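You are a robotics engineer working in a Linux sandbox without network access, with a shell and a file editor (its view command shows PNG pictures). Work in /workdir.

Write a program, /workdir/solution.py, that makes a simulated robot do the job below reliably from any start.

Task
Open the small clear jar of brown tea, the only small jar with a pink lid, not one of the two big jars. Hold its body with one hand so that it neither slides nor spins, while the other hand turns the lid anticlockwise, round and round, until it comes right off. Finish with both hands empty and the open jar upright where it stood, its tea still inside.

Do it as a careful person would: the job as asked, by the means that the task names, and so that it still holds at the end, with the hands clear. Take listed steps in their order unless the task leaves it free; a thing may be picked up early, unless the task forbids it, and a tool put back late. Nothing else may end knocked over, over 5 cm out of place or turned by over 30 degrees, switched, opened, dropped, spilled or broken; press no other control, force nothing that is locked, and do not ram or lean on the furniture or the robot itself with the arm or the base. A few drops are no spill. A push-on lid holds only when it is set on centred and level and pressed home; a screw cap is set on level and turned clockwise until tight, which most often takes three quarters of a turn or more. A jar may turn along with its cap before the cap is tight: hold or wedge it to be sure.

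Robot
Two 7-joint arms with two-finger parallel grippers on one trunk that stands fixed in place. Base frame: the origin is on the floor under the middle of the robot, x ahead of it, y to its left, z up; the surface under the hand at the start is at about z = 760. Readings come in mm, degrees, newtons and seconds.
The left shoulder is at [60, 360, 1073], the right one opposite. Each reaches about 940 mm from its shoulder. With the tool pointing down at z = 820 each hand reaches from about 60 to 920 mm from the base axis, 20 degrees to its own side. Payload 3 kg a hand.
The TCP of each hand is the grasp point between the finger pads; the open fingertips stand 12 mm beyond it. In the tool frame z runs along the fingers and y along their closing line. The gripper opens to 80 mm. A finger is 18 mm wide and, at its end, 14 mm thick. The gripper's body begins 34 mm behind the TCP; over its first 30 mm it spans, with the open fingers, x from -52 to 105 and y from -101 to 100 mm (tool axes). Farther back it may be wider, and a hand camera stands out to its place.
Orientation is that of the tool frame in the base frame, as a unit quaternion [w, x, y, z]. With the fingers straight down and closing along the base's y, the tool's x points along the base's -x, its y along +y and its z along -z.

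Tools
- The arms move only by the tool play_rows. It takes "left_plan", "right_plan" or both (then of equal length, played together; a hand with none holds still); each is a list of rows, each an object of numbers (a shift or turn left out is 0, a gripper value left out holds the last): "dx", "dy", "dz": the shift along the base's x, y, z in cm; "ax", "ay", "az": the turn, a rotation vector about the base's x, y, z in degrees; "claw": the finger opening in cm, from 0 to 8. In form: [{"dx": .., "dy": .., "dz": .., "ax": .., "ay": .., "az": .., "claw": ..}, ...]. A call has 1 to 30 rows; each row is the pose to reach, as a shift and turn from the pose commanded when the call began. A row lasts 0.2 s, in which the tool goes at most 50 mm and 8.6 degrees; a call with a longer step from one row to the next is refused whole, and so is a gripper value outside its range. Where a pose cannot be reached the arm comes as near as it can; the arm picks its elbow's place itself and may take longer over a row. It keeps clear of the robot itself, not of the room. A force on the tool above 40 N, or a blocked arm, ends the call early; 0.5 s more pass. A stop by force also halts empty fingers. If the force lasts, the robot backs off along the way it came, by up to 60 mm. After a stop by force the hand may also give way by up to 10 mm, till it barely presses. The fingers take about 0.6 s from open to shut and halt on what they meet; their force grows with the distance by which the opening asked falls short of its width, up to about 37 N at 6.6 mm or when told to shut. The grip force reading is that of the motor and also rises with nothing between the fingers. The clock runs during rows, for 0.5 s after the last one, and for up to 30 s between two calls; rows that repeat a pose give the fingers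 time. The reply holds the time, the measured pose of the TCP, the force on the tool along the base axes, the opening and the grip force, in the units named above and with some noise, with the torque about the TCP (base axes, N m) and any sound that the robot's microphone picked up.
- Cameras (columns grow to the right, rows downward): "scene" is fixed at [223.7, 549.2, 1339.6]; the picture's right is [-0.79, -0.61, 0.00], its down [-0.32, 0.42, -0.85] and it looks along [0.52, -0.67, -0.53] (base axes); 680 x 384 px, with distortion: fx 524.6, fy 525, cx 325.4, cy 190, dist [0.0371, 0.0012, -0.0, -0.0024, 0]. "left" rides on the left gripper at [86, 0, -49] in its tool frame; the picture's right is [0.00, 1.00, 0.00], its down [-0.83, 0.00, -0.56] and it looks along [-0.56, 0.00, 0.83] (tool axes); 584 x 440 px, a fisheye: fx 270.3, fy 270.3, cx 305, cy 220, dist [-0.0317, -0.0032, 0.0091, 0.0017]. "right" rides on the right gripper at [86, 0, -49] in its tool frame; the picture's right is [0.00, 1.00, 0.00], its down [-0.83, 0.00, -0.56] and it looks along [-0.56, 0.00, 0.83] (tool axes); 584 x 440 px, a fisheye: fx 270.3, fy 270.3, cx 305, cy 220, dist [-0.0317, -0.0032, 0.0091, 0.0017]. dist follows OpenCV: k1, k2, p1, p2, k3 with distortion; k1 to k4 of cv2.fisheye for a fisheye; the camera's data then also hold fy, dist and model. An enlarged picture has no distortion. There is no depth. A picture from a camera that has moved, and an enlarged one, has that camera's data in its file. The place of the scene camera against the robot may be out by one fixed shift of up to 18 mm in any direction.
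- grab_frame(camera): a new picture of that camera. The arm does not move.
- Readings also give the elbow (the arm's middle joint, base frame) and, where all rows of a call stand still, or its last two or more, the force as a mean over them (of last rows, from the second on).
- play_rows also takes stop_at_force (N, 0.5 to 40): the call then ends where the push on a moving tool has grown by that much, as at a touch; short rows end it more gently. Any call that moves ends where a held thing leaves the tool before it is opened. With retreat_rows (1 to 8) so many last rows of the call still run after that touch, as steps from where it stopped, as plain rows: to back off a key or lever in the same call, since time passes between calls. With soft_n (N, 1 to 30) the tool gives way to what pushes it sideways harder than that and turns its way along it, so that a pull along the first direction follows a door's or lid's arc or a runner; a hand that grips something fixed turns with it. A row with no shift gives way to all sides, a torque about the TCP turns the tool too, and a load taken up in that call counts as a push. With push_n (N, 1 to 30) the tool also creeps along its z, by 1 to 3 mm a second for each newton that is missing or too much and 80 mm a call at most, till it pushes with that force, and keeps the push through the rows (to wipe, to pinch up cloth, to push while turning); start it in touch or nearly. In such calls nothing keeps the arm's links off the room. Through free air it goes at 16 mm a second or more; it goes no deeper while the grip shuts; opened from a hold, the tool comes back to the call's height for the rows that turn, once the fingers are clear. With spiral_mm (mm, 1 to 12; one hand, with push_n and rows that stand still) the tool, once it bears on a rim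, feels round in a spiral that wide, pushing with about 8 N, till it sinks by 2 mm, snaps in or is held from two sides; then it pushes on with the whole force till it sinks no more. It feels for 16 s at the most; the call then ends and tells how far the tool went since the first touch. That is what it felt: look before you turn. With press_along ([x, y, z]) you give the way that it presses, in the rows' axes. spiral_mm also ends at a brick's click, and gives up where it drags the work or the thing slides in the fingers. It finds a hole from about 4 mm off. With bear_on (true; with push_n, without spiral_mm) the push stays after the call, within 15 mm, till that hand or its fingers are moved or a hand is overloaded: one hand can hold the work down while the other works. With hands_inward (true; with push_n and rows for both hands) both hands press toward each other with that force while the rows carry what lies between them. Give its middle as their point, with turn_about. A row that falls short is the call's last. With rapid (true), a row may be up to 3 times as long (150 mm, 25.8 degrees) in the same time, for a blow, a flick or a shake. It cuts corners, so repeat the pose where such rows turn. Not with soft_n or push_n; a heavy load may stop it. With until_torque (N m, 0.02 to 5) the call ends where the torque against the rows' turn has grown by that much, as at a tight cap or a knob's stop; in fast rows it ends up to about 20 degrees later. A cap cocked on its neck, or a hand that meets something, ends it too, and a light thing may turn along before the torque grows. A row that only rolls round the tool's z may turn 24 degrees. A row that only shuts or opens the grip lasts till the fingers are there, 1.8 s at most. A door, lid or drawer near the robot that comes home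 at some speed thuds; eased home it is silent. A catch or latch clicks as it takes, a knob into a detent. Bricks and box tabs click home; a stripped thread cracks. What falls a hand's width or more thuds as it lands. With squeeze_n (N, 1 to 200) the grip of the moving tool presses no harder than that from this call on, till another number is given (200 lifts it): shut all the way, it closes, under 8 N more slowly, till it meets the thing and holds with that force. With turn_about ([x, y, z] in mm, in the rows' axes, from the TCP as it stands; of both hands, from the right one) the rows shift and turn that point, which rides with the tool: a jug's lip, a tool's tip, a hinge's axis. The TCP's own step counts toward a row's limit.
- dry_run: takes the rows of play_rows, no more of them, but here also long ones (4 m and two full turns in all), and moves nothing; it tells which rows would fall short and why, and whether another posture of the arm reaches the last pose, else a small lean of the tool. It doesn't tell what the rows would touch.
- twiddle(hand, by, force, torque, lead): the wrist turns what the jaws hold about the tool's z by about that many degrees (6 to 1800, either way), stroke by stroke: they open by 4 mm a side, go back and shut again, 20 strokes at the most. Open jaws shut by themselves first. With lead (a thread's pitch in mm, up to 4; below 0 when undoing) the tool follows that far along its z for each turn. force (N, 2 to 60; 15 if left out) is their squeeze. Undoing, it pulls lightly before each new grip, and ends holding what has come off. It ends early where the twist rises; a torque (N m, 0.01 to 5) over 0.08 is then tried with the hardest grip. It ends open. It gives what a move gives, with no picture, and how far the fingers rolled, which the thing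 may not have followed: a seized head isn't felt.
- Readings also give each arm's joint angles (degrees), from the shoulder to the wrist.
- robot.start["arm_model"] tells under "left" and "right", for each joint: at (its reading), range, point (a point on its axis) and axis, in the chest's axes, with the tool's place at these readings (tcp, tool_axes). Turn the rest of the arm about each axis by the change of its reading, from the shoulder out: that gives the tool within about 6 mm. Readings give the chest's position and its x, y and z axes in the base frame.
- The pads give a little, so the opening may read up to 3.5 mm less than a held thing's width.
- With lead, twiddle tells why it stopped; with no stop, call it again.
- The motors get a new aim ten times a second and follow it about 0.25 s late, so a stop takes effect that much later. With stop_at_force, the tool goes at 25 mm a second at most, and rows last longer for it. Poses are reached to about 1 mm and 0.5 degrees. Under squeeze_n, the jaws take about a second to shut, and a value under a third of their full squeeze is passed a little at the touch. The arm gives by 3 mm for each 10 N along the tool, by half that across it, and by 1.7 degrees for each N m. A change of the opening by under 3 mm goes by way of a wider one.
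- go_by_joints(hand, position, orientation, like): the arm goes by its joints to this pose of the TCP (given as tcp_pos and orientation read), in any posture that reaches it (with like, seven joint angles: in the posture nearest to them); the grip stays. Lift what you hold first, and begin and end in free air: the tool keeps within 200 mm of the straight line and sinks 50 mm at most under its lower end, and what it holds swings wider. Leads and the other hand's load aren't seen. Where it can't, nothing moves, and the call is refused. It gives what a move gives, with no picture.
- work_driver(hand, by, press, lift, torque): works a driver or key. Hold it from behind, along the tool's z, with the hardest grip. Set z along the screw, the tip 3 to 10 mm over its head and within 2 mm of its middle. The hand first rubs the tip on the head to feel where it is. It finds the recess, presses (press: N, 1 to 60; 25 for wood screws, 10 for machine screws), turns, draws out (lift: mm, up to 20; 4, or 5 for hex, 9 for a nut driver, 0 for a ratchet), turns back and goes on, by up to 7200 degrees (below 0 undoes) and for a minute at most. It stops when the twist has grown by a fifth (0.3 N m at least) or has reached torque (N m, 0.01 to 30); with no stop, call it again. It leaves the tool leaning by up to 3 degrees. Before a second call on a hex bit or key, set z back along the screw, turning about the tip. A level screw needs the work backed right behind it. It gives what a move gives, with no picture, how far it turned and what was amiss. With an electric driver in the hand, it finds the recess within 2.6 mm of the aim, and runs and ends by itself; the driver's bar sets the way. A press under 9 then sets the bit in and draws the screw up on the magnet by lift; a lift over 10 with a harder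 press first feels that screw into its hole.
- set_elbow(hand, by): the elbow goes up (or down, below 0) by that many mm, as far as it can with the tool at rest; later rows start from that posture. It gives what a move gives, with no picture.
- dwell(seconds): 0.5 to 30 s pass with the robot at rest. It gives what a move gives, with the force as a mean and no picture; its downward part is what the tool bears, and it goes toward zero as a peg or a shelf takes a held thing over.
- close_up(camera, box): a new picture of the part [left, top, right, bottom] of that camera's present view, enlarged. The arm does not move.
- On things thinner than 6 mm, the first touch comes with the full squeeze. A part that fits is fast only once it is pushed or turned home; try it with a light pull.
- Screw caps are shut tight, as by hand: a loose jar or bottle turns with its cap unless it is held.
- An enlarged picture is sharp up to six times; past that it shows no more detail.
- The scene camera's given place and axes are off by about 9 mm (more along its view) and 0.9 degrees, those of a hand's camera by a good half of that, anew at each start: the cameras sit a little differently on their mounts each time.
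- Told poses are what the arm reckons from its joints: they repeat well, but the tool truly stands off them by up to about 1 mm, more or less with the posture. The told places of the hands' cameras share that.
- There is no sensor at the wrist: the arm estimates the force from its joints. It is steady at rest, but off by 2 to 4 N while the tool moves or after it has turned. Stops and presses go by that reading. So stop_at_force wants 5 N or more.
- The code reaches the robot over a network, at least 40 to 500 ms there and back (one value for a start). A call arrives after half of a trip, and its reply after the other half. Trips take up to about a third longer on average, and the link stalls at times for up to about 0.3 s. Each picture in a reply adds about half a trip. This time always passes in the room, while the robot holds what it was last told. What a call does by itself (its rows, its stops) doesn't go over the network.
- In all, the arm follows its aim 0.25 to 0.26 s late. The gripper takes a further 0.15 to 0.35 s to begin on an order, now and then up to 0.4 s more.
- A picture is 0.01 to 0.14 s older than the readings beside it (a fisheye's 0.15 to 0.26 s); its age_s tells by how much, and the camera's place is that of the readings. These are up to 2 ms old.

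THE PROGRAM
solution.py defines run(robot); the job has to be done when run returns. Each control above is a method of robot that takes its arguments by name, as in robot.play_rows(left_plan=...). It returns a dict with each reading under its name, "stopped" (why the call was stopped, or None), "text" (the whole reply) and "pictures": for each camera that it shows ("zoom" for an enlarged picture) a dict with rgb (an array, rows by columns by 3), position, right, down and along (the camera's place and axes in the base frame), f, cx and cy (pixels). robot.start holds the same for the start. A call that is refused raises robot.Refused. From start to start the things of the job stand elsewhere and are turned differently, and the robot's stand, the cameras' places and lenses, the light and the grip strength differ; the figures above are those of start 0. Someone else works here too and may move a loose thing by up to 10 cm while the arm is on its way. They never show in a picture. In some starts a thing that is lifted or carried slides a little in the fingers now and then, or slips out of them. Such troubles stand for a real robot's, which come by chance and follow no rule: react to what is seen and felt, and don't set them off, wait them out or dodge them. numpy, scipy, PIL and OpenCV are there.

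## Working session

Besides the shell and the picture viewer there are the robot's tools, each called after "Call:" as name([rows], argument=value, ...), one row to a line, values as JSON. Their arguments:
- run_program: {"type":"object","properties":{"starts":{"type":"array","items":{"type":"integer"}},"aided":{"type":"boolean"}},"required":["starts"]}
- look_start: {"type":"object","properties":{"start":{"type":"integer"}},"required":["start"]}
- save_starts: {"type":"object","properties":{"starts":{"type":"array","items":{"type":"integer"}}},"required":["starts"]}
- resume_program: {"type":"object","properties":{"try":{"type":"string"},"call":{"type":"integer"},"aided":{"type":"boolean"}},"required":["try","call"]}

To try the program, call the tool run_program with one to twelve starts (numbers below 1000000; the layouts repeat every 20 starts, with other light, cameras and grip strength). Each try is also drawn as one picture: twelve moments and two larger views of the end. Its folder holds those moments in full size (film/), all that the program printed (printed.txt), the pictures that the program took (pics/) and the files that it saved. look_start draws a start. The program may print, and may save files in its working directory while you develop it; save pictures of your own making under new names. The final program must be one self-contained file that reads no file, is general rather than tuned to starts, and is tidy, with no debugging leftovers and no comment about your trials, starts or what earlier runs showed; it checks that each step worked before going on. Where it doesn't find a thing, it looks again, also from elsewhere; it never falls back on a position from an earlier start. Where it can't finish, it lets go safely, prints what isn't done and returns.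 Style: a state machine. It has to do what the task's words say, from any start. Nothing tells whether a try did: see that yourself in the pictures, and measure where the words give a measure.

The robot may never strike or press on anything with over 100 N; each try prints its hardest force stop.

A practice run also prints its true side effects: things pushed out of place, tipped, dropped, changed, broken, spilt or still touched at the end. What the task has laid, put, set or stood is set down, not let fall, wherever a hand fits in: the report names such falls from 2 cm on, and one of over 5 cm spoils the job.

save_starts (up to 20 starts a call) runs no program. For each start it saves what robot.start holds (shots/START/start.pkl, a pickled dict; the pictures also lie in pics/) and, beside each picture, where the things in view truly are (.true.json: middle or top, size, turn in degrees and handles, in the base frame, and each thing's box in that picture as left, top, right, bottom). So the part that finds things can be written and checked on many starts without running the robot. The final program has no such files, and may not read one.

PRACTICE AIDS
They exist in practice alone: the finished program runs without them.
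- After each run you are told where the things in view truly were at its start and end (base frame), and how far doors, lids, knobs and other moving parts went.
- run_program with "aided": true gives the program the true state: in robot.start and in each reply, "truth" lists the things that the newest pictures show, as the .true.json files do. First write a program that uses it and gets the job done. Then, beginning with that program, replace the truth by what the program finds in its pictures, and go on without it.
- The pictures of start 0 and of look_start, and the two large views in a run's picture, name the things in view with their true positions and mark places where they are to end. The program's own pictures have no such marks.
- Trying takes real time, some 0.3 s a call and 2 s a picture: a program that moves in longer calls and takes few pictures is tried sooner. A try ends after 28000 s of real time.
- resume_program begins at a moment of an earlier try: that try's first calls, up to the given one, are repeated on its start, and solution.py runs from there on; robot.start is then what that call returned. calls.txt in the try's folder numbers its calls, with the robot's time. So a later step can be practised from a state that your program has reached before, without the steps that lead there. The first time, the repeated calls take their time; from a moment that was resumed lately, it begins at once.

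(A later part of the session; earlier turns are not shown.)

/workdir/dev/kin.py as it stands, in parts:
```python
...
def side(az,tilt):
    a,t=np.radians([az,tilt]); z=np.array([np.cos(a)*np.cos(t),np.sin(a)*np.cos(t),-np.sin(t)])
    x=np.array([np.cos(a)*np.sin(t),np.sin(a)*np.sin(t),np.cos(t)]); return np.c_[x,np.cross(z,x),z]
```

View /tmp/m.jpg

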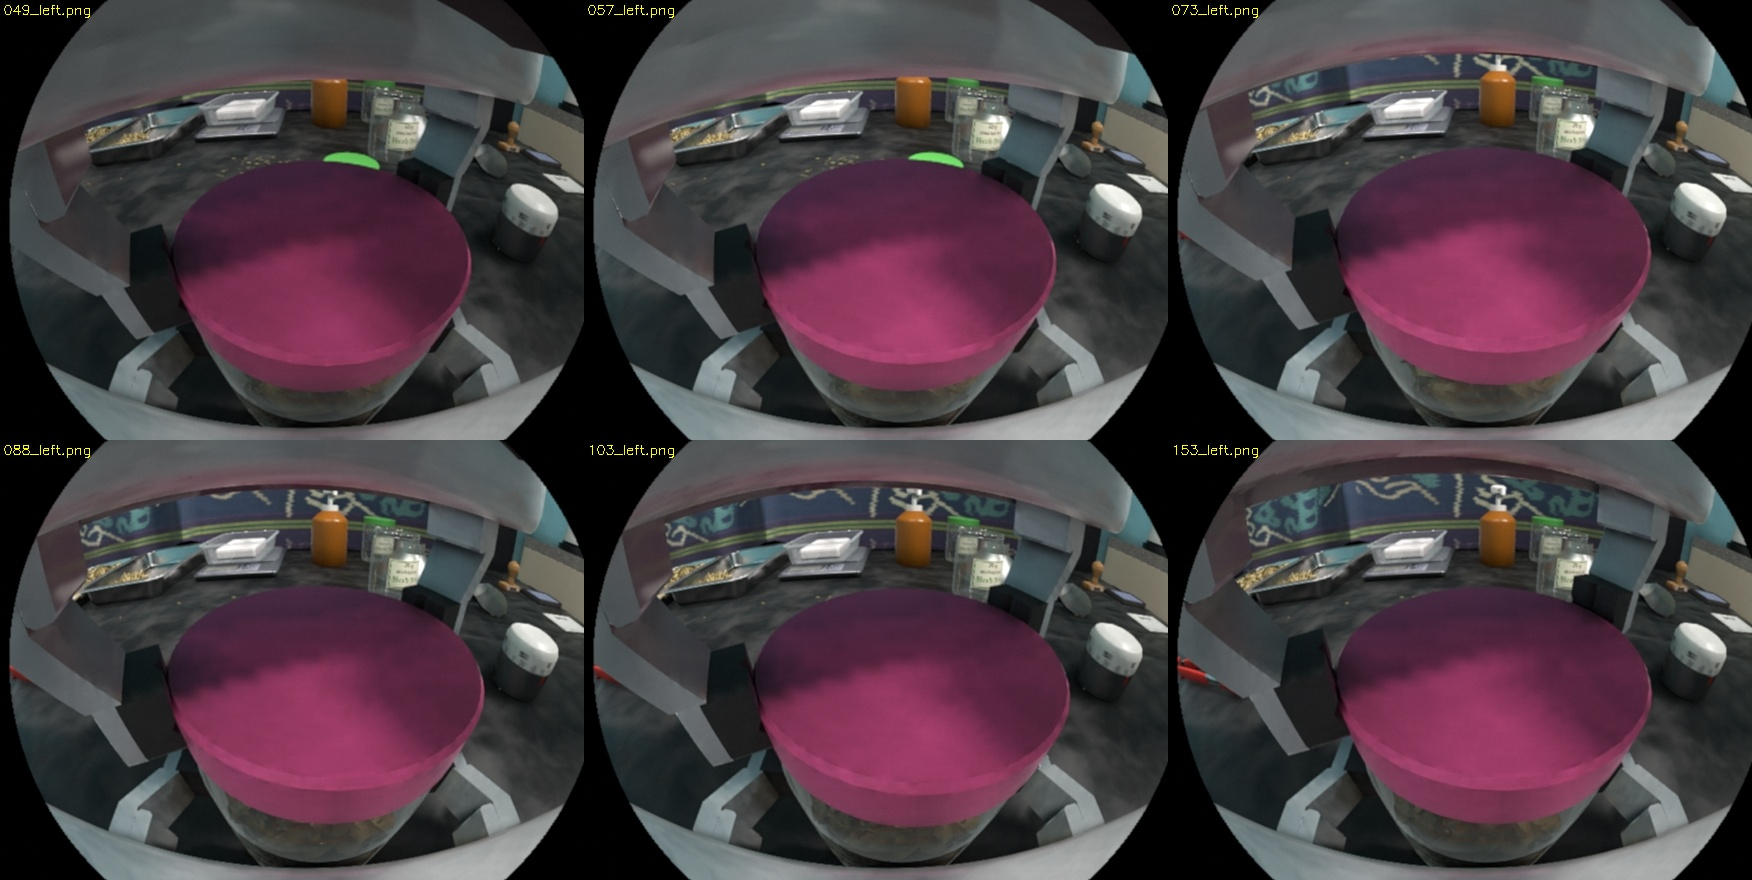

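```bash
cd /workdir/dev; cat > p0_head.py <<'E'
"""Open the small tea jar with the pink lid.

One hand grips the body from the side. The other unscrews the lid from above in
short anticlockwise strokes and lays it on a free patch of the table. The jar is
only 4 mm narrower than the open jaws, so each hand camera is first calibrated
on the lid itself. Lengths are in mm and angles in degrees, in the base frame.
"""
from dataclasses import dataclass

import cv2
import numpy as np
from scipy import ndimage
from scipy.optimize import least_squares
from scipy.spatial.transform import Rotation

SIDE = {"left": 1, "right": -1}
OTHER = {"left": "right", "right": "left"}
UP = np.array([0.0, 0.0, 1.0])

TABLE_Z = 760.0
JAR_RADIUS = 38.0           # of body and lid alike
JAR_HEIGHT = 107.0          # to the top of the shut lid
LID_HEIGHT = 14.0
THREAD_PITCH = 4.0
E
cat > p2_vision.py <<'E'


# ------------------------------------------------------------------ seeing the lid

class View:
    """A picture with its camera's model and told place."""

    def __init__(self, picture):
        self.rgb = np.asarray(picture["rgb"], np.float32)
        self.origin = np.array(picture["position"], float)
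        self.axes = np.array([picture[k] for k in ("right", "down", "along")], float).T
        self.focal = picture["f"]
        self.matrix = np.array([[self.focal, 0, picture["cx"]],
                                [0, picture.get("fy", self.focal), picture["cy"]],
                                [0, 0, 1]], float)
        self.dist = np.array(picture.get("dist", np.zeros(4)), float)
        self.lens = cv2.fisheye if picture.get("model") == "fisheye" else cv2

    def rays(self, pixels):
        pixels = np.array(pixels, float).reshape(-1, 1, 2)
        flat = self.lens.undistortPoints(pixels, self.matrix, self.dist)[:, 0]
        return unit(np.c_[flat, np.ones(len(flat))] @ self.axes.T)

    def project(self, points):
        """Pixels of the points; those behind the camera land outside the picture."""
        local = (np.reshape(points, (-1, 3)) - self.origin) @ self.axes
        zero = np.zeros(3)
        pixels = self.lens.projectPoints(local[:, None], zero, zero, self.matrix, self.dist)[0]
        return np.where(local[:, 2:] > 1, pixels[:, 0], -10.0)

    def colours(self, pixels):
        pixels = pixels.astype(np.float32)
        return cv2.remap(self.rgb, pixels[..., 0], pixels[..., 1], cv2.INTER_LINEAR)


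@dataclass
class Sighting:
    """A pink patch that has the outline of a level lid of the small jar's size."""
    view: View
    top: np.ndarray         # middle of the lid's top face
    support: float          # share of the outline that the picture confirms


def pink_patches(view):
    """Contours of the pink regions, with the glare that lies on them."""
    red, green, blue = cv2.split(cv2.GaussianBlur(view.rgb, (0, 0), 0.8))
    pink = (red - green > 8 + 0.10 * red) & (blue - green > 3 + 0.2 * (red - green))
    pink &= red > 0.88 * blue
    glare = (red > 235) & (blue > 215) & (red >= green) & (blue >= green)
    mask = ndimage.binary_propagation(ndimage.binary_opening(pink), mask=pink | glare)
    mask = ndimage.binary_opening(mask, iterations=2).astype(np.uint8)
    contours = cv2.findContours(mask, cv2.RETR_EXTERNAL, cv2.CHAIN_APPROX_NONE)[0]
    return [c for c in contours if cv2.contourArea(c) > 100]


def outline(view, contour):
    """Sub-pixel edge points and outward normals round a patch's convex hull."""
    hull = cv2.convexHull(contour)[:, 0].astype(float)
    hull = np.vstack([hull, hull[:1]])
    length = np.r_[0, np.cumsum(np.linalg.norm(np.diff(hull, axis=0), axis=1))]
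    stations = np.linspace(0, length[-1], 90, endpoint=False)
    points = np.stack([np.interp(stations, length, hull[:, k]) for k in (0, 1)], axis=1)
    normals = unit((np.roll(points, -2, 0) - np.roll(points, 2, 0))[:, ::-1] * [1, -1])
    normals *= np.sign(np.sum(normals * (points - points.mean(0))))

    offsets = np.arange(-5, 5.01, 0.25)
    profiles = view.colours(points[:, None] + offsets[:, None] * normals[:, None])
    slope = np.linalg.norm(ndimage.gaussian_filter1d(profiles, 2.5, axis=1, order=1), axis=2)
    peak = offsets[np.argmax(slope * np.exp(-(offsets / 3.5) ** 2), axis=1)]
    weight = slope ** 3 * (np.abs(offsets - peak[:, None]) <= 1.5) + 1e-9
    shift = weight @ offsets / weight.sum(axis=1)
    height, width = view.rgb.shape[:2]
    usable = (slope.max(axis=1) > 1) & np.all((points > 4) & (points < [width - 5, height - 5]), 1)
    return (points + shift[:, None] * normals)[usable], normals[usable], usable.mean()


def miss_distance(origin, rays, top):
    """By how much each ray passes outside a level lid whose top is centred at `top`."""
    run = rays[:, :2] / np.maximum(-rays[:, 2:], 0.02)
    toward = top[:2] - origin[:2]
    nearest = run @ toward / (np.sum(run ** 2, axis=1) + 1e-9)
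    to_top = origin[2] - top[2]
    drop = np.clip(nearest, to_top + 0.5, to_top + LID_HEIGHT)
    return np.linalg.norm(run * drop[:, None] - toward, axis=1) - JAR_RADIUS


def fit_lid(view, contour):
    """The lid that best explains a patch's outline, or None if no lid does."""
    points, normals, share = outline(view, contour)
    if share < 0.4:
        return None
    rays, outer = view.rays(points), view.rays(points + normals)
    middle = unit(rays.mean(axis=0))
    if middle[2] > -0.15:
        return None

    def pixel_errors(top):
        miss = miss_distance(view.origin, rays, top)
        per_pixel = np.abs(miss_distance(view.origin, outer, top) - miss)
        return miss / np.maximum(per_pixel, 0.5 * np.linalg.norm(top - view.origin) / view.focal)

    spread = np.percentile(np.linalg.norm(rays - middle, axis=1), 90)
    top = view.origin + middle * JAR_RADIUS / spread + UP * LID_HEIGHT / 2
    for scale in (4.0, 1.5, 0.5):
        top = least_squares(pixel_errors, top, loss="cauchy", f_scale=scale, max_nfev=25).x
    support = share * np.mean(np.abs(pixel_errors(top)) < 1.0)
    return Sighting(view, top, support) if support > 0.5 else None


def sight_lids(view):
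    """Lids whose apparent size puts them at the height of the small jar's top."""
    fits = [fit_lid(view, contour) for contour in pink_patches(view)]
    return sorted((fit for fit in fits if fit), key=lambda fit: -fit.support)
E
cat > t3.py <<'E'
exec(open('p0_head.py').read()); unit=lambda v:v/np.linalg.norm(v,axis=-1,keepdims=True); exec(open('p2_vision.py').read())
import pickle,json,time,glob
np.set_printoptions(precision=1,suppress=True,linewidth=200)
t0=time.time()
for s in range(20):
    d=pickle.load(open(f'../shots/{s}/start.pkl','rb'))
    t=json.load(open(f'../shots/{s}/pics/000_scene.true.json'))['things'][0]['centre']; t=np.r_[t[:2],867]
    print(s,*[c+' '+' '.join('%s %.2f'%(x.top-t,x.support) for x in sight_lids(View(d['pictures'][c]))) for c in('scene','left','right')],sep=' | ')
print(time.time()-t0)
for f in sorted(glob.glob('../runs/002_start5/pics/*[tt].png')+glob.glob('../runs/004_start5/pics/0[4-7]*t.png')):
    p=json.load(open(f[:-3]+'json')); p['rgb']=cv2.imread(f)[:,:,::-1]
    print(f,*['%s %.2f'%(x.top-[388,-35,867],x.support) for x in sight_lids(View(p))])
E
python3 t3.py
```

```text
0 | scene [-432.4  416.3  486.6] 0.97 [ 7.4 -3.6 -3.2] 0.92 | left [ 4.5 -2.5 -8.4] 0.88 | right [ 5.9  0.8 -2.8] 0.98 [ 649.6 1077.8 -219.4] 0.56
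1 | scene [ 8.4 -1.5 -1.6] 0.97 [ 880.7 1306.  -298.3] 0.54 | left [  5.8  -6.6 -15.8] 0.62 | right [-2.8 -3.4 -0.4] 0.96
2 | scene [ 25.6 -37.9   1.1] 0.88 | left [  6.7 -11.4 -13.4] 0.82 | right [ 0.4 -1.8 -0. ] 1.00 [ 542.  1007.  -158.5] 0.68
3 | scene [-24.6  -5.3 -23.6] 0.62 | left [  1.4  -8.3 -11.9] 0.86 | right [-4.2  7.9 -0.6] 0.94
4 | scene [ 4.3 -3.8 -5.1] 0.73 | left [  1.3  -3.5 -11.7] 0.86 [392.1 662.2 -44.9] 0.69 | right [-2.1  0.9 -5.7] 0.93
5 | scene [11.8 -0.2  8.3] 0.90 | left  | right [ -3.3   4.7 -11.4] 0.61
6 | scene [-1.6 25.5 -0.1] 0.87 | left [-2.3  1.5 -3.4] 0.93 [557.2 905.6 -75.7] 0.81 | right [ 4.7  0.1 -6.8] 0.97
7 | scene [-14.3 -14.2   3.1] 0.77 | left [-2.5 -3.7 -4. ] 0.91 [302.4 445.3  23.2] 0.67 | right [  3.7   4.4 -13.5] 0.93 [465.8 412.3 -12.4] 0.54
8 | scene [-4.8 20.4  3.6] 0.77 | left [ 2.5 -4.5 -5.3] 0.94 | right [ 10.5  11.3 -18.8] 0.93
9 | scene [ 13.  -16.5   9.3] 0.97 | left [ 2.8 -6.5 -9.8] 0.94 | right [ -3.9  -3.7 -11.4] 0.98 [258.3 345.  -14.8] 0.51
10 | scene [-1.8 10.1 -5.3] 0.81 | left [  5.4 -10.6 -15.9] 0.94 | right 
11 | scene [ 34.  -38.9 -25.4] 0.81 [-33.4 572.2 214.6] 0.63 | left [-5.4 -8.4  1.1] 0.93 | right [ 1.3 -0.1 -8.2] 0.98
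12 | scene [-5.4 -6.2 -1.5] 0.93 | left [ 1.4 -1.8 -5.2] 0.93 | right [  8.3   8.1 -14.2] 0.96
13 | scene [ 463.9 -127.2  593.2] 0.96 [-22.7  74.6 -15.4] 0.94 [511.3  19.4 305.6] 0.60 | left [-7.2 -8.6 -3. ] 0.84 | right 
14 | scene [-36.9 -40.9 -67. ] 0.70 | left [ 0.8 -8.   2.4] 0.97 [363.1 690.5 -32.3] 0.77 | right [ 0.2  6.2 -7. ] 0.96 [ 586.6  989.7 -144.6] 0.54
15 | scene [  9.1  13.7 -15.8] 0.91 | left [-0.3 -5.5  6.8] 0.97 | right [10.5 -1.3 -6.3] 0.93
16 | scene [ -4.   -8.9 -11.5] 0.88 | left [346.9 615.3  33.9] 0.61 | right 
17 | scene [-67.5  17.5 -40.6] 0.71 | left [-2.6 -6.  -0.7] 0.97 | right [-4.1  3.3 -7.2] 0.84
18 | scene [-14.3  -3.5  -3.1] 0.87 | left  | right [ 9.   1.2 -1.9] 1.00
19 | scene [ 71.4 -55.  611.3] 1.00 [ 224.2  797.3 -616.6] 0.66 [198.8 101.9 328. ] 0.59 | left [-1.7 -5.4 -4.3] 0.92 | right [-9.7  2.2  7.2] 0.96 [ 818.3 1239.1 -201.9] 0.62
1.721339464187622
../runs/002_start5/pics/000_left.png
../runs/002_start5/pics/000_right.png [ -3.3   4.7 -11.4] 0.61
../runs/002_start5/pics/008_left.png [ 0.3 -3.8  6.2] 0.76
../runs/002_start5/pics/010_left.png [-0.8 -3.7  5.9] 0.78
../runs/002_start5/pics/017_right.png [-1.9  2.5 -8.8] 0.59
../runs/002_start5/pics/031_left.png [-0.6 -3.6  5.6] 0.74
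../runs/002_start5/pics/034_left.png [-0.6 -3.6  5.6] 0.77
../runs/002_start5/pics/035_right.png [-1.9  1.4 -3.8] 0.83
../runs/004_start5/pics/041_left.png [-0.7 -4.4  8. ] 0.76
../runs/004_start5/pics/049_left.png [-0.8 -4.2  8.4] 0.77
../runs/004_start5/pics/057_left.png [-0.7 -4.2  9.1] 0.71
../runs/004_start5/pics/065_left.png [-0.7 -4.4  9.7] 0.70
../runs/004_start5/pics/073_left.png [-0.9 -4.5 12.2] 0.71
```

```bash
cd /workdir/dev; cat > showfit.py <<'E'
exec(open('p0_head.py').read()); unit=lambda v:v/np.linalg.norm(v,axis=-1,keepdims=True); exec(open('p2_vision.py').read())
import json,sys
out=[]
for f in sys.argv[1:]:
    p=json.load(open(f[:-3]+'json')); p['rgb']=cv2.imread(f)[:,:,::-1]; v=View(p)
    c=max(pink_patches(v),key=cv2.contourArea); x,y,w,h=cv2.boundingRect(c); n=max(w,h)+24; x0=x+w/2-n/2; y0=y+h/2-n/2; s=440/n
    im=cv2.warpAffine(p['rgb'][:,:,::-1].copy(),np.array([[s,0,-x0*s],[0,s,-y0*s]]),(440,440),flags=cv2.INTER_CUBIC)
    pts=outline(v,c)[0]; fit=fit_lid(v,c)
    if fit:
        a=np.linspace(0,6.283,80); ring=np.c_[np.cos(a),np.sin(a),0*a]*JAR_RADIUS+fit.top
        u=cv2.convexHull(((v.project(np.vstack([ring-UP*.5,ring-UP*14]))-[x0,y0])*s*16).astype(np.int32)); cv2.polylines(im,[u],True,(0,255,255),1,cv2.LINE_AA,4)
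        cv2.putText(im,'%.2f'%fit.support,(3,35),0,.6,(0,255,0),1)
    for q in pts: cv2.circle(im,tuple(((q-[x0,y0])*s*16).astype(int)),24,(0,255,0),-1,cv2.LINE_AA,4)
    cv2.putText(im,f[-36:],(3,14),0,.45,(0,255,255),1); out.append(im)
while len(out)%4: out.append(out[0]*0)
cv2.imwrite('/tmp/m.jpg',np.vstack([np.hstack(out[i:i+4]) for i in range(0,len(out),4)]))
E
python3 showfit.py ../runs/002_start5/pics/{008_left,010_left,017_right,035_right}.png ../shots/{13,10,4}/pics/000_left.png ../shots/8/pics/000_right.png
```

```text
(no output)
```

View /tmp/m.jpg

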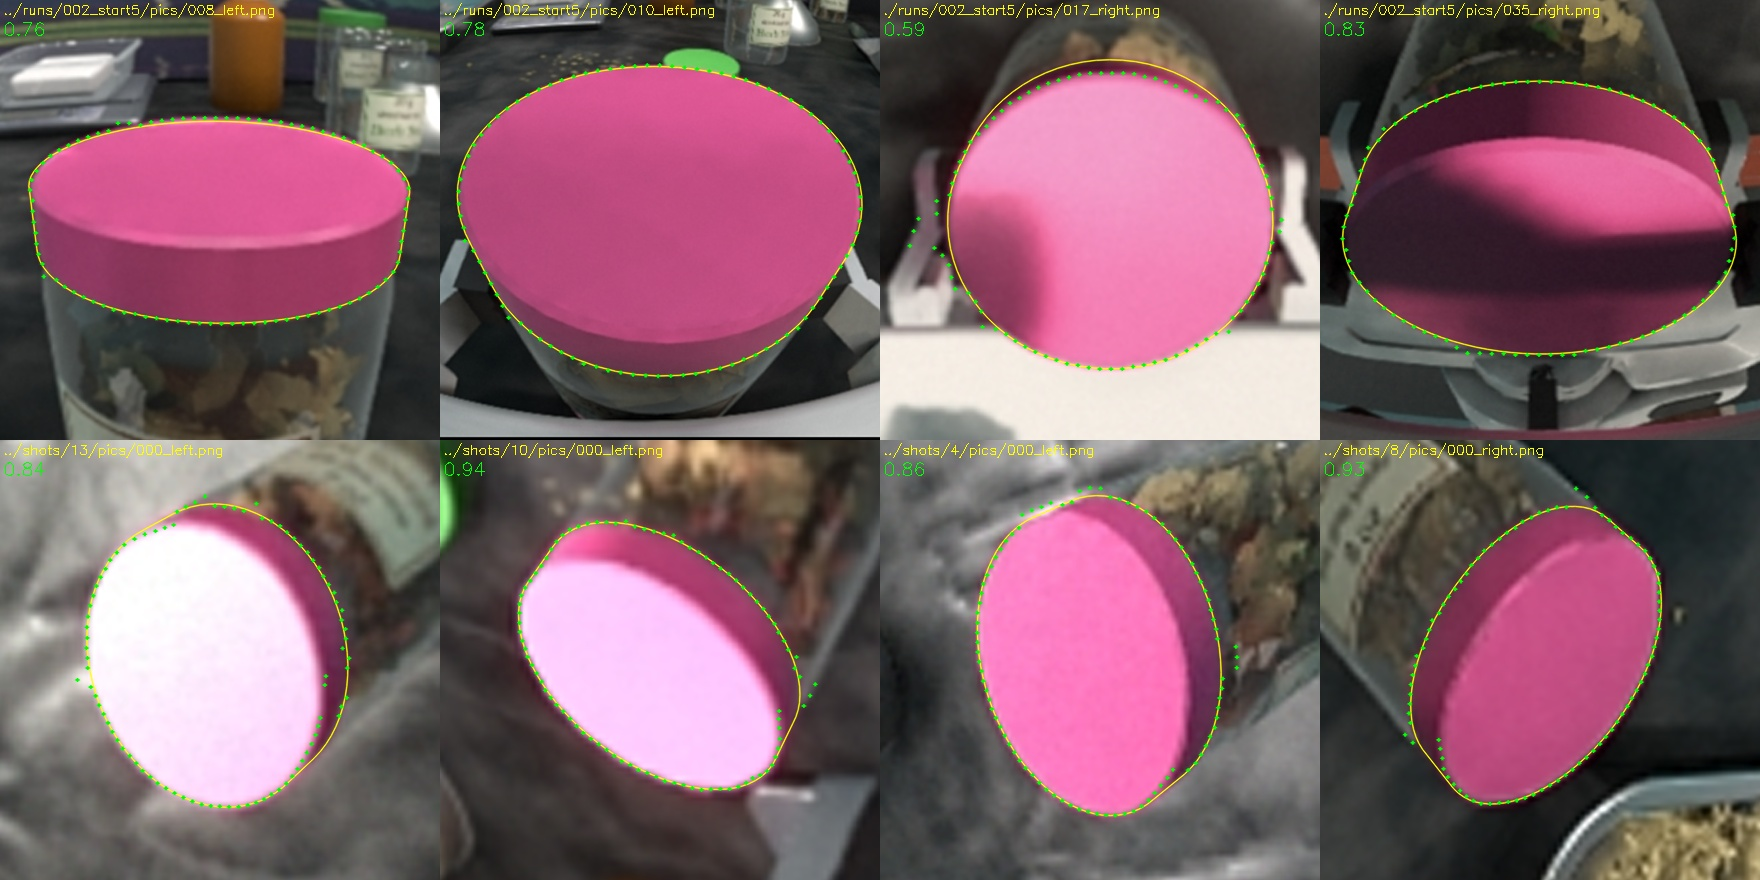

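```bash
cd /workdir/dev; cat > p1_motion.py <<'E'


class Trouble(Exception):
    """A step did not work."""


# ------------------------------------------------------------------ geometry

def unit(vectors):
    return vectors / (np.linalg.norm(vectors, axis=-1, keepdims=True) + 1e-12)


def skew(vector):
    x, y, z = vector
    return np.array([[0, -z, y], [z, 0, -x], [-y, x, 0]])


def turn(axis, degrees):
    cross, angle = skew(axis), np.radians(degrees)
    return np.eye(3) + np.sin(angle) * cross + (1 - np.cos(angle)) * cross @ cross


def turn_between(start, end):
    """Rotation vector, in degrees, that takes one set of axes to another."""
    return np.degrees(Rotation.from_matrix(end @ start.T).as_rotvec())


def pointing_down(camera_heading):
    """Tool axes with the fingers down and the camera standing out toward that heading."""
    return turn(UP, camera_heading) @ np.diag([1.0, -1.0, -1.0])


def pointing_level(heading):
    """Tool axes with the fingers toward that heading and the camera on top, leaning back."""
    return pointing_down(heading) @ turn([0, 1, 0], 90 + HOLD_LEAN)


def above(point, height):
    """The point at that height over the table, straight above or below the given one."""
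    return np.array([point[0], point[1], TABLE_Z + height])


class Arm:
    """Kinematics of one arm, from the model that the robot reports."""

    def __init__(self, start, hand):
        model = start["arm_model"][hand]
        chest, origin = np.array(start["chest axes"]).T, np.array(start["chest position"])
        self.rest = np.array(model["at"])
        self.low, self.high = np.array(model["range"]).T
        self.points = np.array(model["point"]) @ chest.T + origin
        self.hinges = unit(np.array(model["axis"]) @ chest.T)
        self.tcp = chest @ model["tcp"] + origin
        self.tool = chest @ np.array(model["tool_axes"]).T

    def forward(self, angles):
        """TCP, tool axes, and a point on and the axis of each joint."""
        rotation, shift, points, hinges = np.eye(3), np.zeros(3), [], []
        for point, hinge, change in zip(self.points, self.hinges, angles - self.rest):
            points.append(rotation @ point + shift)
            hinges.append(rotation @ hinge)
            step = turn(hinge, change)
            shift = shift + rotation @ (point - step @ point)
            rotation = rotation @ step
        return rotation @ self.tcp + shift, rotation @ self.tool, np.array(points), np.array(hinges)

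    def solve(self, position, axes, seed):
        """Joint angles near the seed that reach the pose, or None."""
        angles = np.array(seed, float)
        middle, half = (self.high + self.low) / 2, (self.high - self.low) / 2
        for comfort in [0.3] * 30 + [0.0] * 8:
            tcp, tool, points, hinges = self.forward(angles)
            error = np.r_[(position - tcp) / 300, np.radians(turn_between(tool, axes))]
            jacobian = np.vstack([np.cross(hinges, tcp - points).T / 300, hinges.T])
            inverse = jacobian.T @ np.linalg.inv(jacobian @ jacobian.T + 1e-3 * np.eye(6))
            off_limits = -comfort * ((angles - middle) / half) ** 7
            step = inverse @ error + (np.eye(7) - inverse @ jacobian) @ off_limits
            step /= max(1.0, np.abs(step).max() / 0.3)
            angles = np.clip(angles + np.degrees(step), self.low, self.high)
        return angles if np.linalg.norm(error) < 3e-3 else None

    def elbow_up(self, hand, position, axes):
        """The posture with the elbow up and the wrist above the tool, or None."""
        reach = position - 200 * axes[:, 2] - self.points[0]
        bearing = np.degrees(np.arctan2(reach[1], reach[0]))
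        level = abs(axes[2, 2]) < 0.5
        facing = axes[:, 2] if level else axes[:, 0]
        inward = -SIDE[hand]
        twist = inward * (np.degrees(np.arctan2(facing[1], facing[0])) - bearing)
        if level:
            wrist = [100 * np.sign(np.sin(np.radians(twist))), 85, 0]
        else:
            wrist = [0, 55, 135 - (twist - 45) % 360]
        return self.solve(position, axes, [inward * bearing, 25, 0, 120] + wrist)

    def joint_margin(self, angles):
        return np.minimum(angles - self.low, self.high - angles).min()

    def skeleton(self, angles):
        """Points along the links, from the shoulder to the back of the wrist."""
        tcp, tool, points, _ = self.forward(angles)
        corners = np.vstack([points[1:5], tcp - 207 * tool[:, 2]])
        return np.vstack([np.linspace(a, b, 12) for a, b in zip(corners, corners[1:])])


# ------------------------------------------------------------------ moving

class Rig:
    """The robot, with its latest readings and the pose last commanded for each hand."""

    def __init__(self, robot):
        self.robot = robot
        self.readings = dict(robot.start)
        self.arms = {hand: Arm(robot.start, hand) for hand in SIDE}
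        self.aim = {hand: self.pose(hand) for hand in SIDE}

    def call(self, control, **arguments):
        try:
            reply = getattr(self.robot, control)(**arguments)
        except self.robot.Refused as refusal:
            raise Trouble(f"{control} was refused: {refusal}") from refusal
        self.readings.update(reply)
        return reply

    def pose(self, hand):
        quaternion = np.roll(self.readings[f"{hand}_orientation"], -1)
        return self.position(hand), Rotation.from_quat(quaternion).as_matrix()

    def position(self, hand):
        return np.array(self.readings[f"{hand}_tcp_pos"], float)

    def force(self, hand):
        return np.array(self.readings[f"{hand}_ft_force"], float)

    def opening(self, hand):
        return self.readings[f"{hand}_gripper_width"]

    def holds(self, hand):
        """Whether the jaws are shut on something as wide as the jar or its lid."""
        return abs(self.opening(hand) - GRIPPED_WIDTH) < 4

    def view(self, camera):
        return View(self.call("grab_frame", camera=camera)["pictures"][camera])

    def jaws(self, hand, opening):
        self.call("play_rows", **{f"{hand}_plan": [{"claw": opening / 10}] * 2})

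    def try_move(self, hand, position, axes=None, step=30.0, roll=8.0, **options):
        """Go straight to the pose and settle. Returns None, or why the hand isn't there."""
        start, start_axes = self.aim[hand]
        axes = start_axes if axes is None else axes
        shift, rotation = position - start, turn_between(start_axes, axes)
        count = int(max(np.linalg.norm(shift) / step, np.linalg.norm(rotation) / roll)) + 1
        per_row = np.r_[shift / 10, rotation] / count
        while count:
            length = min(count, 28)
            count -= length
            rows = [dict(zip(("dx", "dy", "dz", "ax", "ay", "az"), (per_row * k).tolist()))
                    for k in [*range(1, length + 1), length]]
            stopped = self.call("play_rows", **{f"{hand}_plan": rows}, **options)["stopped"]
            if stopped:
                break
        return self.arrived(hand, position, axes, stopped)

    def arrived(self, hand, position, axes, stopped):
        reached, reached_axes = self.pose(hand)
        if not stopped and (np.linalg.norm(reached - position) > 6
                            or np.linalg.norm(turn_between(reached_axes, axes)) > 6):
            stopped = "it fell short"
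        self.aim[hand] = (reached, reached_axes) if stopped else (position, axes)
        return stopped

    def move(self, hand, position, axes=None, **options):
        stopped = self.try_move(hand, position, axes, **options)
        if stopped:
            raise Trouble(f"the {hand} hand did not arrive: {stopped}")

    def feel(self, hand, position, axes=None):
        """Move slowly, giving up at a touch."""
        self.move(hand, position, axes, stop_at_force=GUARD_FORCE)

    def swing(self, hand, position, axes, angles=None):
        """Go by the joints, high above the things, into the given or the elbow-up posture."""
        if angles is None:
            angles = self.arms[hand].elbow_up(hand, position, axes)
        if angles is None:
            raise Trouble(f"the {hand} hand cannot reach {np.round(position)}")
        quaternion = np.roll(Rotation.from_matrix(axes).as_quat(), 1)
        reply = self.call("go_by_joints", hand=hand, position=position.tolist(),
                          orientation=quaternion.tolist(), like=angles.tolist())
        stopped = self.arrived(hand, position, axes, reply["stopped"])
        if stopped:
            raise Trouble(f"the {hand} hand did not arrive: {stopped}")
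E
cat >> p0_head.py <<'E'
GRIPPED_WIDTH = 73.0        # what the opening reads on the body or the lid
HOLD_LEAN = 2.0
GUARD_FORCE = 12.0
E
cat > e4.py <<'E'

def run(robot):
    import json
    np.set_printoptions(precision=1,suppress=True,linewidth=200)
    rig=Rig(robot); log=[]; state={}
    def jar(o):
        for t in o.get('truth',[]):
            if 'filled brown' in t['name']: state['jar']=np.array(t['centre'])
        return state['jar']
    jar(robot.start)
    def look(h,tag):
        o=rig.call('grab_frame',camera=h); j=jar(o); p,R=rig.pose(h)
        log.append(dict(hand=h,tag=tag,tcp=p.tolist(),R=R.tolist(),jar=j.tolist(),truth=o['truth']))
        print(tag,h,rig.readings['time_s'],j,p-rig.aim[h][0],rig.readings[h+'_joint angles'])
        json.dump(log,open('log.json','w'))
    def park(h): rig.move(h,np.array([400,SIDE[h]*480,1100.]),pointing_down(180))
    for h in SIDE: rig.move(h,above(rig.position(h),360))
    for h in sorted(SIDE,key=lambda h:SIDE[h]*rig.position(h)[1]):
        rig.move(h,np.array([450,SIDE[h]*240,1120.]),pointing_down(180))
    for h in SIDE: look(h,'survey')
    holder='right' if state['jar'][1]>0 else 'left'
    for h in (OTHER[holder],holder):
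        park(OTHER[h])
        for hd,z in((200,270),(130,220),(70,180),(10,150),(170,150)):
            rig.move(h,above(state['jar'],z),pointing_down(-SIDE[h]*hd*-1)) if 0 else None
        for hd,z in((200,270),(180,150),(90,220),(10,150)):
            a=pointing_down(SIDE[h]*hd); rig.move(h,above(state['jar'],z),a); look(h,'cal')
            print('     ik',rig.arms[h].elbow_up(h,above(state['jar'],z),a))
    h=holder
    rig.move(h,above(state['jar'],290))
    A=pointing_level(SIDE[h]*(-5)); fw=unit(A[:,2]*[1,1,0])
    rig.swing(h,above(state['jar']-65*fw,290),A); look(h,'high')
    rig.move(h,above(state['jar']-65*fw,185)); look(h,'mid')
    rig.feel(h,above(state['jar']-65*fw,90)); look(h,'low')
    rig.move(h,above(state['jar']-40*fw,90)); look(h,'near')
E
cat p0_head.py p1_motion.py p2_vision.py e4.py > ../solution.py
```

```text
(no output)
```

Call:
run_program(starts=[1,9,10], aided=true)

```text
start 1: the program ran to its end; ended at 57 s after 33 calls; force stops 0; side effects: none; picture: runs/005_start1/film.png
truly, at the start (base frame, mm): filled brown tea jar middle [425.0, -150.0, 812.0], turned 19.0 degrees; small screw lid middle [425.0, -150.0, 860.0], turned 19.0 degrees; dial middle [500.0, -300.0, 808.0], turned to 0.0 degrees (shut 0.0, open 355.0); kitchen timer middle [500.0, -300.0, 777.0], turned -90.0 degrees; small screw lid middle [660.0, -140.0, 767.0], turned -90.0 degrees; open packing jar middle [725.0, -215.0, 812.0], turned -75.0 degrees; syrup pump middle [903.0, -130.0, 924.0], slid to -0.0 (shut 0.0, open 13.0); tongs middle [511.0, 255.0, 775.0], turned -90.0 degrees; tea scoop middle [745.0, -400.0, 777.0], turned -8.0 degrees
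truly, at the end (base frame, mm): filled brown tea jar middle [425.0, -150.0, 812.0], turned 19.0 degrees; small screw lid middle [425.0, -150.0, 860.0], turned 19.0 degrees; dial middle [500.0, -300.0, 808.0], turned to 0.0 degrees (shut 0.0, open 355.0); kitchen timer middle [500.0, -300.0, 777.0], turned -90.0 degrees; small screw lid middle [660.0, -140.0, 767.0], turned -90.0 degrees; open packing jar middle [725.0, -215.0, 812.0], turned -75.0 degrees; tongs middle [511.0, 255.0, 775.0], turned -90.0 degrees; tea scoop middle [745.0, -400.0, 777.0], turned -8.0 degrees
truly, parts that move: dial turns from 0 (shut) to 355 (open) degrees: 0 at the start, 0 to 0 on the way, 0 at the end; syrup pump slides from 0 (shut) to 13 (open) mm: -0 at the start, -0 to -0 on the way, -0 at the end
survey left 7.3 [ 425. -150.  812.] [ 0.   0.3 -0.7] [19.5, -26.5, -2.2, 138.3, -1.0, 68.1, 18.0]
survey right 7.3 [ 425. -150.  812.] [-0.5  0.7  0.4] [0.9, -27.5, 14.3, 138.2, 7.0, 68.7, 11.2]
cal right 12.5 [ 425. -150.  812.] [-0.5  0.4 -0.6] [2.0, -21.3, 27.3, 145.2, 11.8, 54.6, 40.8]
     ik [ 28.5 -19.    1.4 145.4   0.6  53.6  49.5]
cal right 14.7 [ 425. -150.  812.] [-0.3  0.6 -0.4] [2.5, -5.3, 28.2, 151.8, 4.7, 33.1, 26.6]
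     ik [ 29.8  -4.9   0.1 152.    0.   32.8  29.9]
cal right 18.3 [ 425. -150.  812.] [-0.3  0.   0. ] [13.7, -14.7, 16.6, 148.9, 5.6, 45.4, -64.4]
     ik [ 29.9 -14.2  -0.  149.1   0.   45.1 -60.1]
cal right 21.7 [ 425. -150.  812.] [ 0.   0.1 -0.4] [21.2, -4.9, 9.0, 152.0, 0.9, 32.8, -140.6]
     ik [  30.4   -4.9   -0.5  152.    -0.1   32.8 -140. ]
cal left 32.6 [ 425. -150.  812.] [ 0.4  0.  -0.3] [32.6, 17.0, 23.9, 103.9, -7.6, 60.8, 79.3]
     ik [ 59.4  15.7  -5.4 104.    1.7  60.4  73.3]
cal left 34.8 [ 425. -150.  812.] [-0.1 -0.2 -0.4] [32.3, 26.8, 23.7, 109.3, -14.3, 46.9, 63.8]
     ik [ 56.6  24.6  -2.3 109.7   1.3  45.7  53.6]
cal left 38.5 [ 425. -150.  812.] [-0.2  0.8  0.2] [18.1, 23.7, 40.1, 106.9, -18.3, 55.8, -23.6]
     ik [ 54.3  18.8   0.1 107.2  -0.   54.  -35.5]
cal left 41.9 [ 425. -150.  812.] [-0.3 -0.1  0.2] [10.5, 35.4, 48.7, 108.0, -33.4, 52.0, -94.6]
     ik [  54.1   24.6    0.3  109.7   -0.2   45.7 -115.5]
high left 47.8 [ 425. -150.  812.] [-0.3  0.3 -0.4] [76.7, 11.5, 0.9, 130.7, -105.3, 81.3, -36.2]
mid left 49.8 [ 425. -150.  812.] [ 0.2  0.2 -0.2] [76.5, 25.7, 1.7, 127.6, -106.5, 84.9, -25.8]
low left 54.8 [ 425. -150.  812.] [0.1 0.1 0.3] [76.6, 39.8, 1.9, 121.3, -107.1, 87.7, -18.3]
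near left 56.3 [ 425. -150.  812.] [-0.1  0.3  0.2] [75.1, 40.5, 0.5, 119.8, -109.2, 85.8, -18.7]

start 9: the program crashed; ended at 32 s after 17 calls; force stops 0; side effects: none; picture: runs/005_start9/film.png
truly, at the start (base frame, mm): filled brown tea jar middle [643.0, 222.0, 812.0], turned -117.0 degrees; small screw lid middle [643.0, 222.0, 860.0], turned -117.0 degrees; small screw lid middle [710.0, -90.0, 767.0], turned -90.0 degrees; tongs middle [561.0, 305.0, 775.0], turned -90.0 degrees; dial middle [550.0, -250.0, 808.0], turned to 0.0 degrees (shut 0.0, open 355.0); open packing jar middle [775.0, -165.0, 812.0], turned -75.0 degrees; kitchen timer middle [550.0, -250.0, 777.0], turned -90.0 degrees; syrup pump middle [953.0, -80.0, 924.0], slid to -0.0 (shut 0.0, open 13.0); scale tare button middle [871.0, 86.0, 777.0], slid to -0.0 (shut 0.0, open 2.0); stalk end middle [702.0, 348.0, 761.0], turned 60.0 degrees
truly, at the end (base frame, mm): filled brown tea jar middle [643.0, 222.0, 812.0], turned -117.0 degrees; small screw lid middle [643.0, 222.0, 860.0], turned -117.0 degrees; tongs middle [561.0, 305.0, 775.0], turned -90.0 degrees; leaf crumb middle [750.0, 170.0, 761.0], turned -80.0 degrees; leaf crumb middle [715.0, 270.0, 761.0], turned 30.0 degrees; stalk end middle [702.0, 348.0, 761.0], turned 60.0 degrees; scale tare button middle [871.0, 86.0, 777.0], slid to -0.0 (shut 0.0, open 2.0); leaf crumb middle [722.0, 410.0, 761.0], turned -40.0 degrees; small screw lid middle [710.0, -90.0, 767.0], turned -90.0 degrees; stalk tray middle [916.0, 315.0, 782.0], turned -90.0 degrees; leaf crumb middle [702.0, 490.0, 761.0], turned 70.0 degrees; filter bag pack middle [981.0, 112.0, 797.0]; syrup pump middle [953.0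, -80.0, 924.0], slid to -0.0 (shut 0.0, open 13.0); weighing tub middle [983.0, 112.0, 803.0], turned -92.0 degrees; kitchen scale middle [959.0, 100.0, 770.0], turned -90.0 degrees; open packing jar middle [775.0, -165.0, 812.0], turned -75.0 degrees
truly, parts that move: dial turns from 0 (shut) to 355 (open) degrees: 0 at the start, 0 to 0 on the way, 0 at the end; syrup pump slides from 0 (shut) to 13 (open) mm: -0 at the start, -0 to -0 on the way, -0 at the end; scale tare button slides from 0 (shut) to 2 (open) mm: -0 at the start, -0 to -0 on the way, -0 at the end; scale power button slides from 0 (shut) to 2 (open) mm: -0 at the start, -0 to -0 on the way, -0 at the end
survey left 7.2 [643. 222. 812.] [ 0.1 -0.8  0.1] [-1.2, -27.7, 16.2, 138.1, 7.9, 68.8, 10.3]
survey right 7.2 [643. 222. 812.] [-0.4 -0.1 -0.5] [21.7, -26.6, -4.1, 138.3, -2.0, 68.3, 18.9]
cal left 12.5 [643. 222. 812.] [ 0.   0.1 -0.6] [-4.4, 11.5, 18.7, 110.6, -4.1, 58.6, 36.0]
     ik [ 13.5  10.9  -0.2 110.7   0.   58.4  33.3]
cal left 14.4 [643. 222. 812.] [-0.2 -0.5 -0.1] [-4.6, 21.6, 18.7, 116.0, -9.8, 43.9, 20.0]
     ik [ 13.4  20.5  -0.1 116.3   0.   43.3  13.3]
cal left 17.9 [643. 222. 812.] [ 0.  -0.2  0.1] [-19.8, 17.3, 35.2, 113.5, -12.4, 52.8, -68.4]
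     ik [ 13.3  14.3  -0.  113.8  -0.   51.9 -76.7]
cal left 21.1 [643. 222. 812.] [ 0.1 -0.2  0. ] [-27.5, 27.6, 43.1, 115.2, -26.0, 47.0, -139.3]
     ik [   8.5   20.6    4.9  116.2   -2.5   43.3 -155. ]
Traceback (most recent call last):
  File "solution.py", line 360, in run
    a=pointing_down(SIDE[h]*hd); rig.move(h,above(state['jar'],z),a); look(h,'cal')
                                 ~~~~~~~~^^^^^^^^^^^^^^^^^^^^^^^^^^^
  File "solution.py", line 203, in move
    raise Trouble(f"the {hand} hand did not arrive: {stopped}")
<run_path>.Trouble: the right hand did not arrive: it fell short

start 10: the program crashed; ended at 32 s after 17 calls; force stops 0; side effects: none; picture: runs/005_start10/film.png
truly, at the start (base frame, mm): filled brown tea jar middle [747.0, 44.0, 812.0], turned 77.0 degrees; tongs middle [611.0, 255.0, 775.0], turned -90.0 degrees; dial middle [600.0, -300.0, 808.0], turned to 0.0 degrees (shut 0.0, open 355.0); kitchen timer middle [600.0, -300.0, 777.0], turned -90.0 degrees; small screw lid middle [747.0, 44.0, 860.0], turned 77.0 degrees; small screw lid middle [760.0, -140.0, 767.0], turned -90.0 degrees; open packing jar middle [825.0, -215.0, 812.0], turned -75.0 degrees; stalk tray middle [966.0, 265.0, 782.0], turned -90.0 degrees
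truly, at the end (base frame, mm): filled brown tea jar middle [747.0, 44.0, 812.0], turned 77.0 degrees; small screw lid middle [747.0, 44.0, 860.0], turned 77.0 degrees; leaf crumb middle [800.0, 120.0, 761.0], turned -80.0 degrees; scale tare button middle [921.0, 36.0, 777.0], slid to -0.0 (shut 0.0, open 2.0); small screw lid middle [760.0, -140.0, 767.0], turned -90.0 degrees; scale power button middle [943.0, 36.0, 777.0], slid to -0.0 (shut 0.0, open 2.0); syrup pump middle [1003.0, -130.0, 924.0], slid to -0.0 (shut 0.0, open 13.0); open packing jar middle [825.0, -215.0, 812.0], turned -75.0 degrees; tongs middle [611.0, 255.0, 775.0], turned -90.0 degrees; filter bag pack middle [1031.0, 62.0, 797.0]; weighing tub middle [1033.0, 62.0, 803.0], turned -92.0 degrees; stalk end middle [752.0, 298.0, 761.0], turned 60.0 degrees; kitchen scale middle [1009.0, 50.0, 770.0], turned -90.0 degrees; syrup bottle middle [1020.0, -130.0, 826.0], turned -90.0 degrees; stalk tray middle [966.0, 265.0, 782.0], turned -90.0 degrees; leaf crumb middle [772.0, 360.0, 761.0], turned -40.0 degrees
truly, parts that move: dial turns from 0 (shut) to 355 (open) degrees: 0 at the start, 0 to 0 on the way, 0 at the end; scale tare button slides from 0 (shut) to 2 (open) mm: -0 at the start, -0 to -0 on the way, -0 at the end; syrup pump slides from 0 (shut) to 13 (open) mm: -0 at the start, -0 to -0 on the way, -0 at the end; scale power button slides from 0 (shut) to 2 (open) mm: -0 at the start, -0 to -0 on the way, -0 at the end
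survey left 6.4 [747.  44. 812.] [ 0.3  0.  -0.2] [9.5, -26.7, 6.7, 138.3, 3.2, 68.2, 14.3]
survey right 6.4 [747.  44. 812.] [-0.2  0.6  0. ] [15.6, -26.5, 1.4, 138.2, 0.7, 68.3, 16.6]
cal left 12.9 [747.  44. 812.] [-0.1 -0.4 -0.3] [18.5, 43.2, 10.3, 61.1, -7.2, 76.1, 47.6]
     ik [25.4 42.9 -1.1 60.8  0.8 76.2 44.4]
cal left 14.8 [747.  44. 812.] [ 0.1 -0.3 -0.5] [16.4, 48.8, 12.4, 69.6, -10.2, 62.7, 29.3]
     ik [24.8 48.  -0.2 69.8  0.2 62.2 24.6]
cal left 18.2 [747.  44. 812.] [-0.6  0.1  0.5] [8.0, 46.9, 26.8, 65.9, -20.4, 71.5, -56.4]
     ik [ 24.7  44.2  -0.   66.    0.   69.8 -65.3]
cal left 21.3 [747.  44. 812.] [ 0.  -0.2  0.2] [0.8, 55.1, 38.2, 68.0, -33.5, 67.7, -130.8]
     ik [  23.    48.1    2.6   69.7   -2.2   62.2 -144.3]
Traceback (most recent call last):
  File "solution.py", line 360, in run
    a=pointing_down(SIDE[h]*hd); rig.move(h,above(state['jar'],z),a); look(h,'cal')
                                 ~~~~~~~~^^^^^^^^^^^^^^^^^^^^^^^^^^^
  File "solution.py", line 203, in move
    raise Trouble(f"the {hand} hand did not arrive: {stopped}")
<run_path>.Trouble: the right hand did not arrive: it fell short
```

```bash
cd /workdir/dev; python3 - <<'E'
s=open('e4.py').read()
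a=s.index("        for hd,z in((200,270),(130"); b=s.index("    h=holder\n")
s=s[:a]+'''        for off,z in((0,270),(85,190),(-85,190),(0,150)):
            back=(rig.arms[h].points[0]-state['jar'])[:2]; gap=max(0,np.linalg.norm(back)-700); st=state['jar'][:2]+gap*unit(back)
            a=pointing_down(np.degrees(np.arctan2(back[1],back[0]))+off); rig.move(h,above(st,z+.6*gap),a); look(h,'cal')
'''+s[b:].replace("rig.move(h,above(state['jar'],290))","rig.move(h,above(st,290))")
open('e4.py','w').write(s)
E
cat p0_head.py p1_motion.py p2_vision.py e4.py | sed "s/^        print(tag,h.*/        if tag!='cal' and tag!='survey': print(tag,h,rig.readings['time_s'],j,rig.readings[h+'_joint angles'])/" > ../solution.py
```

```text
(no output)
```

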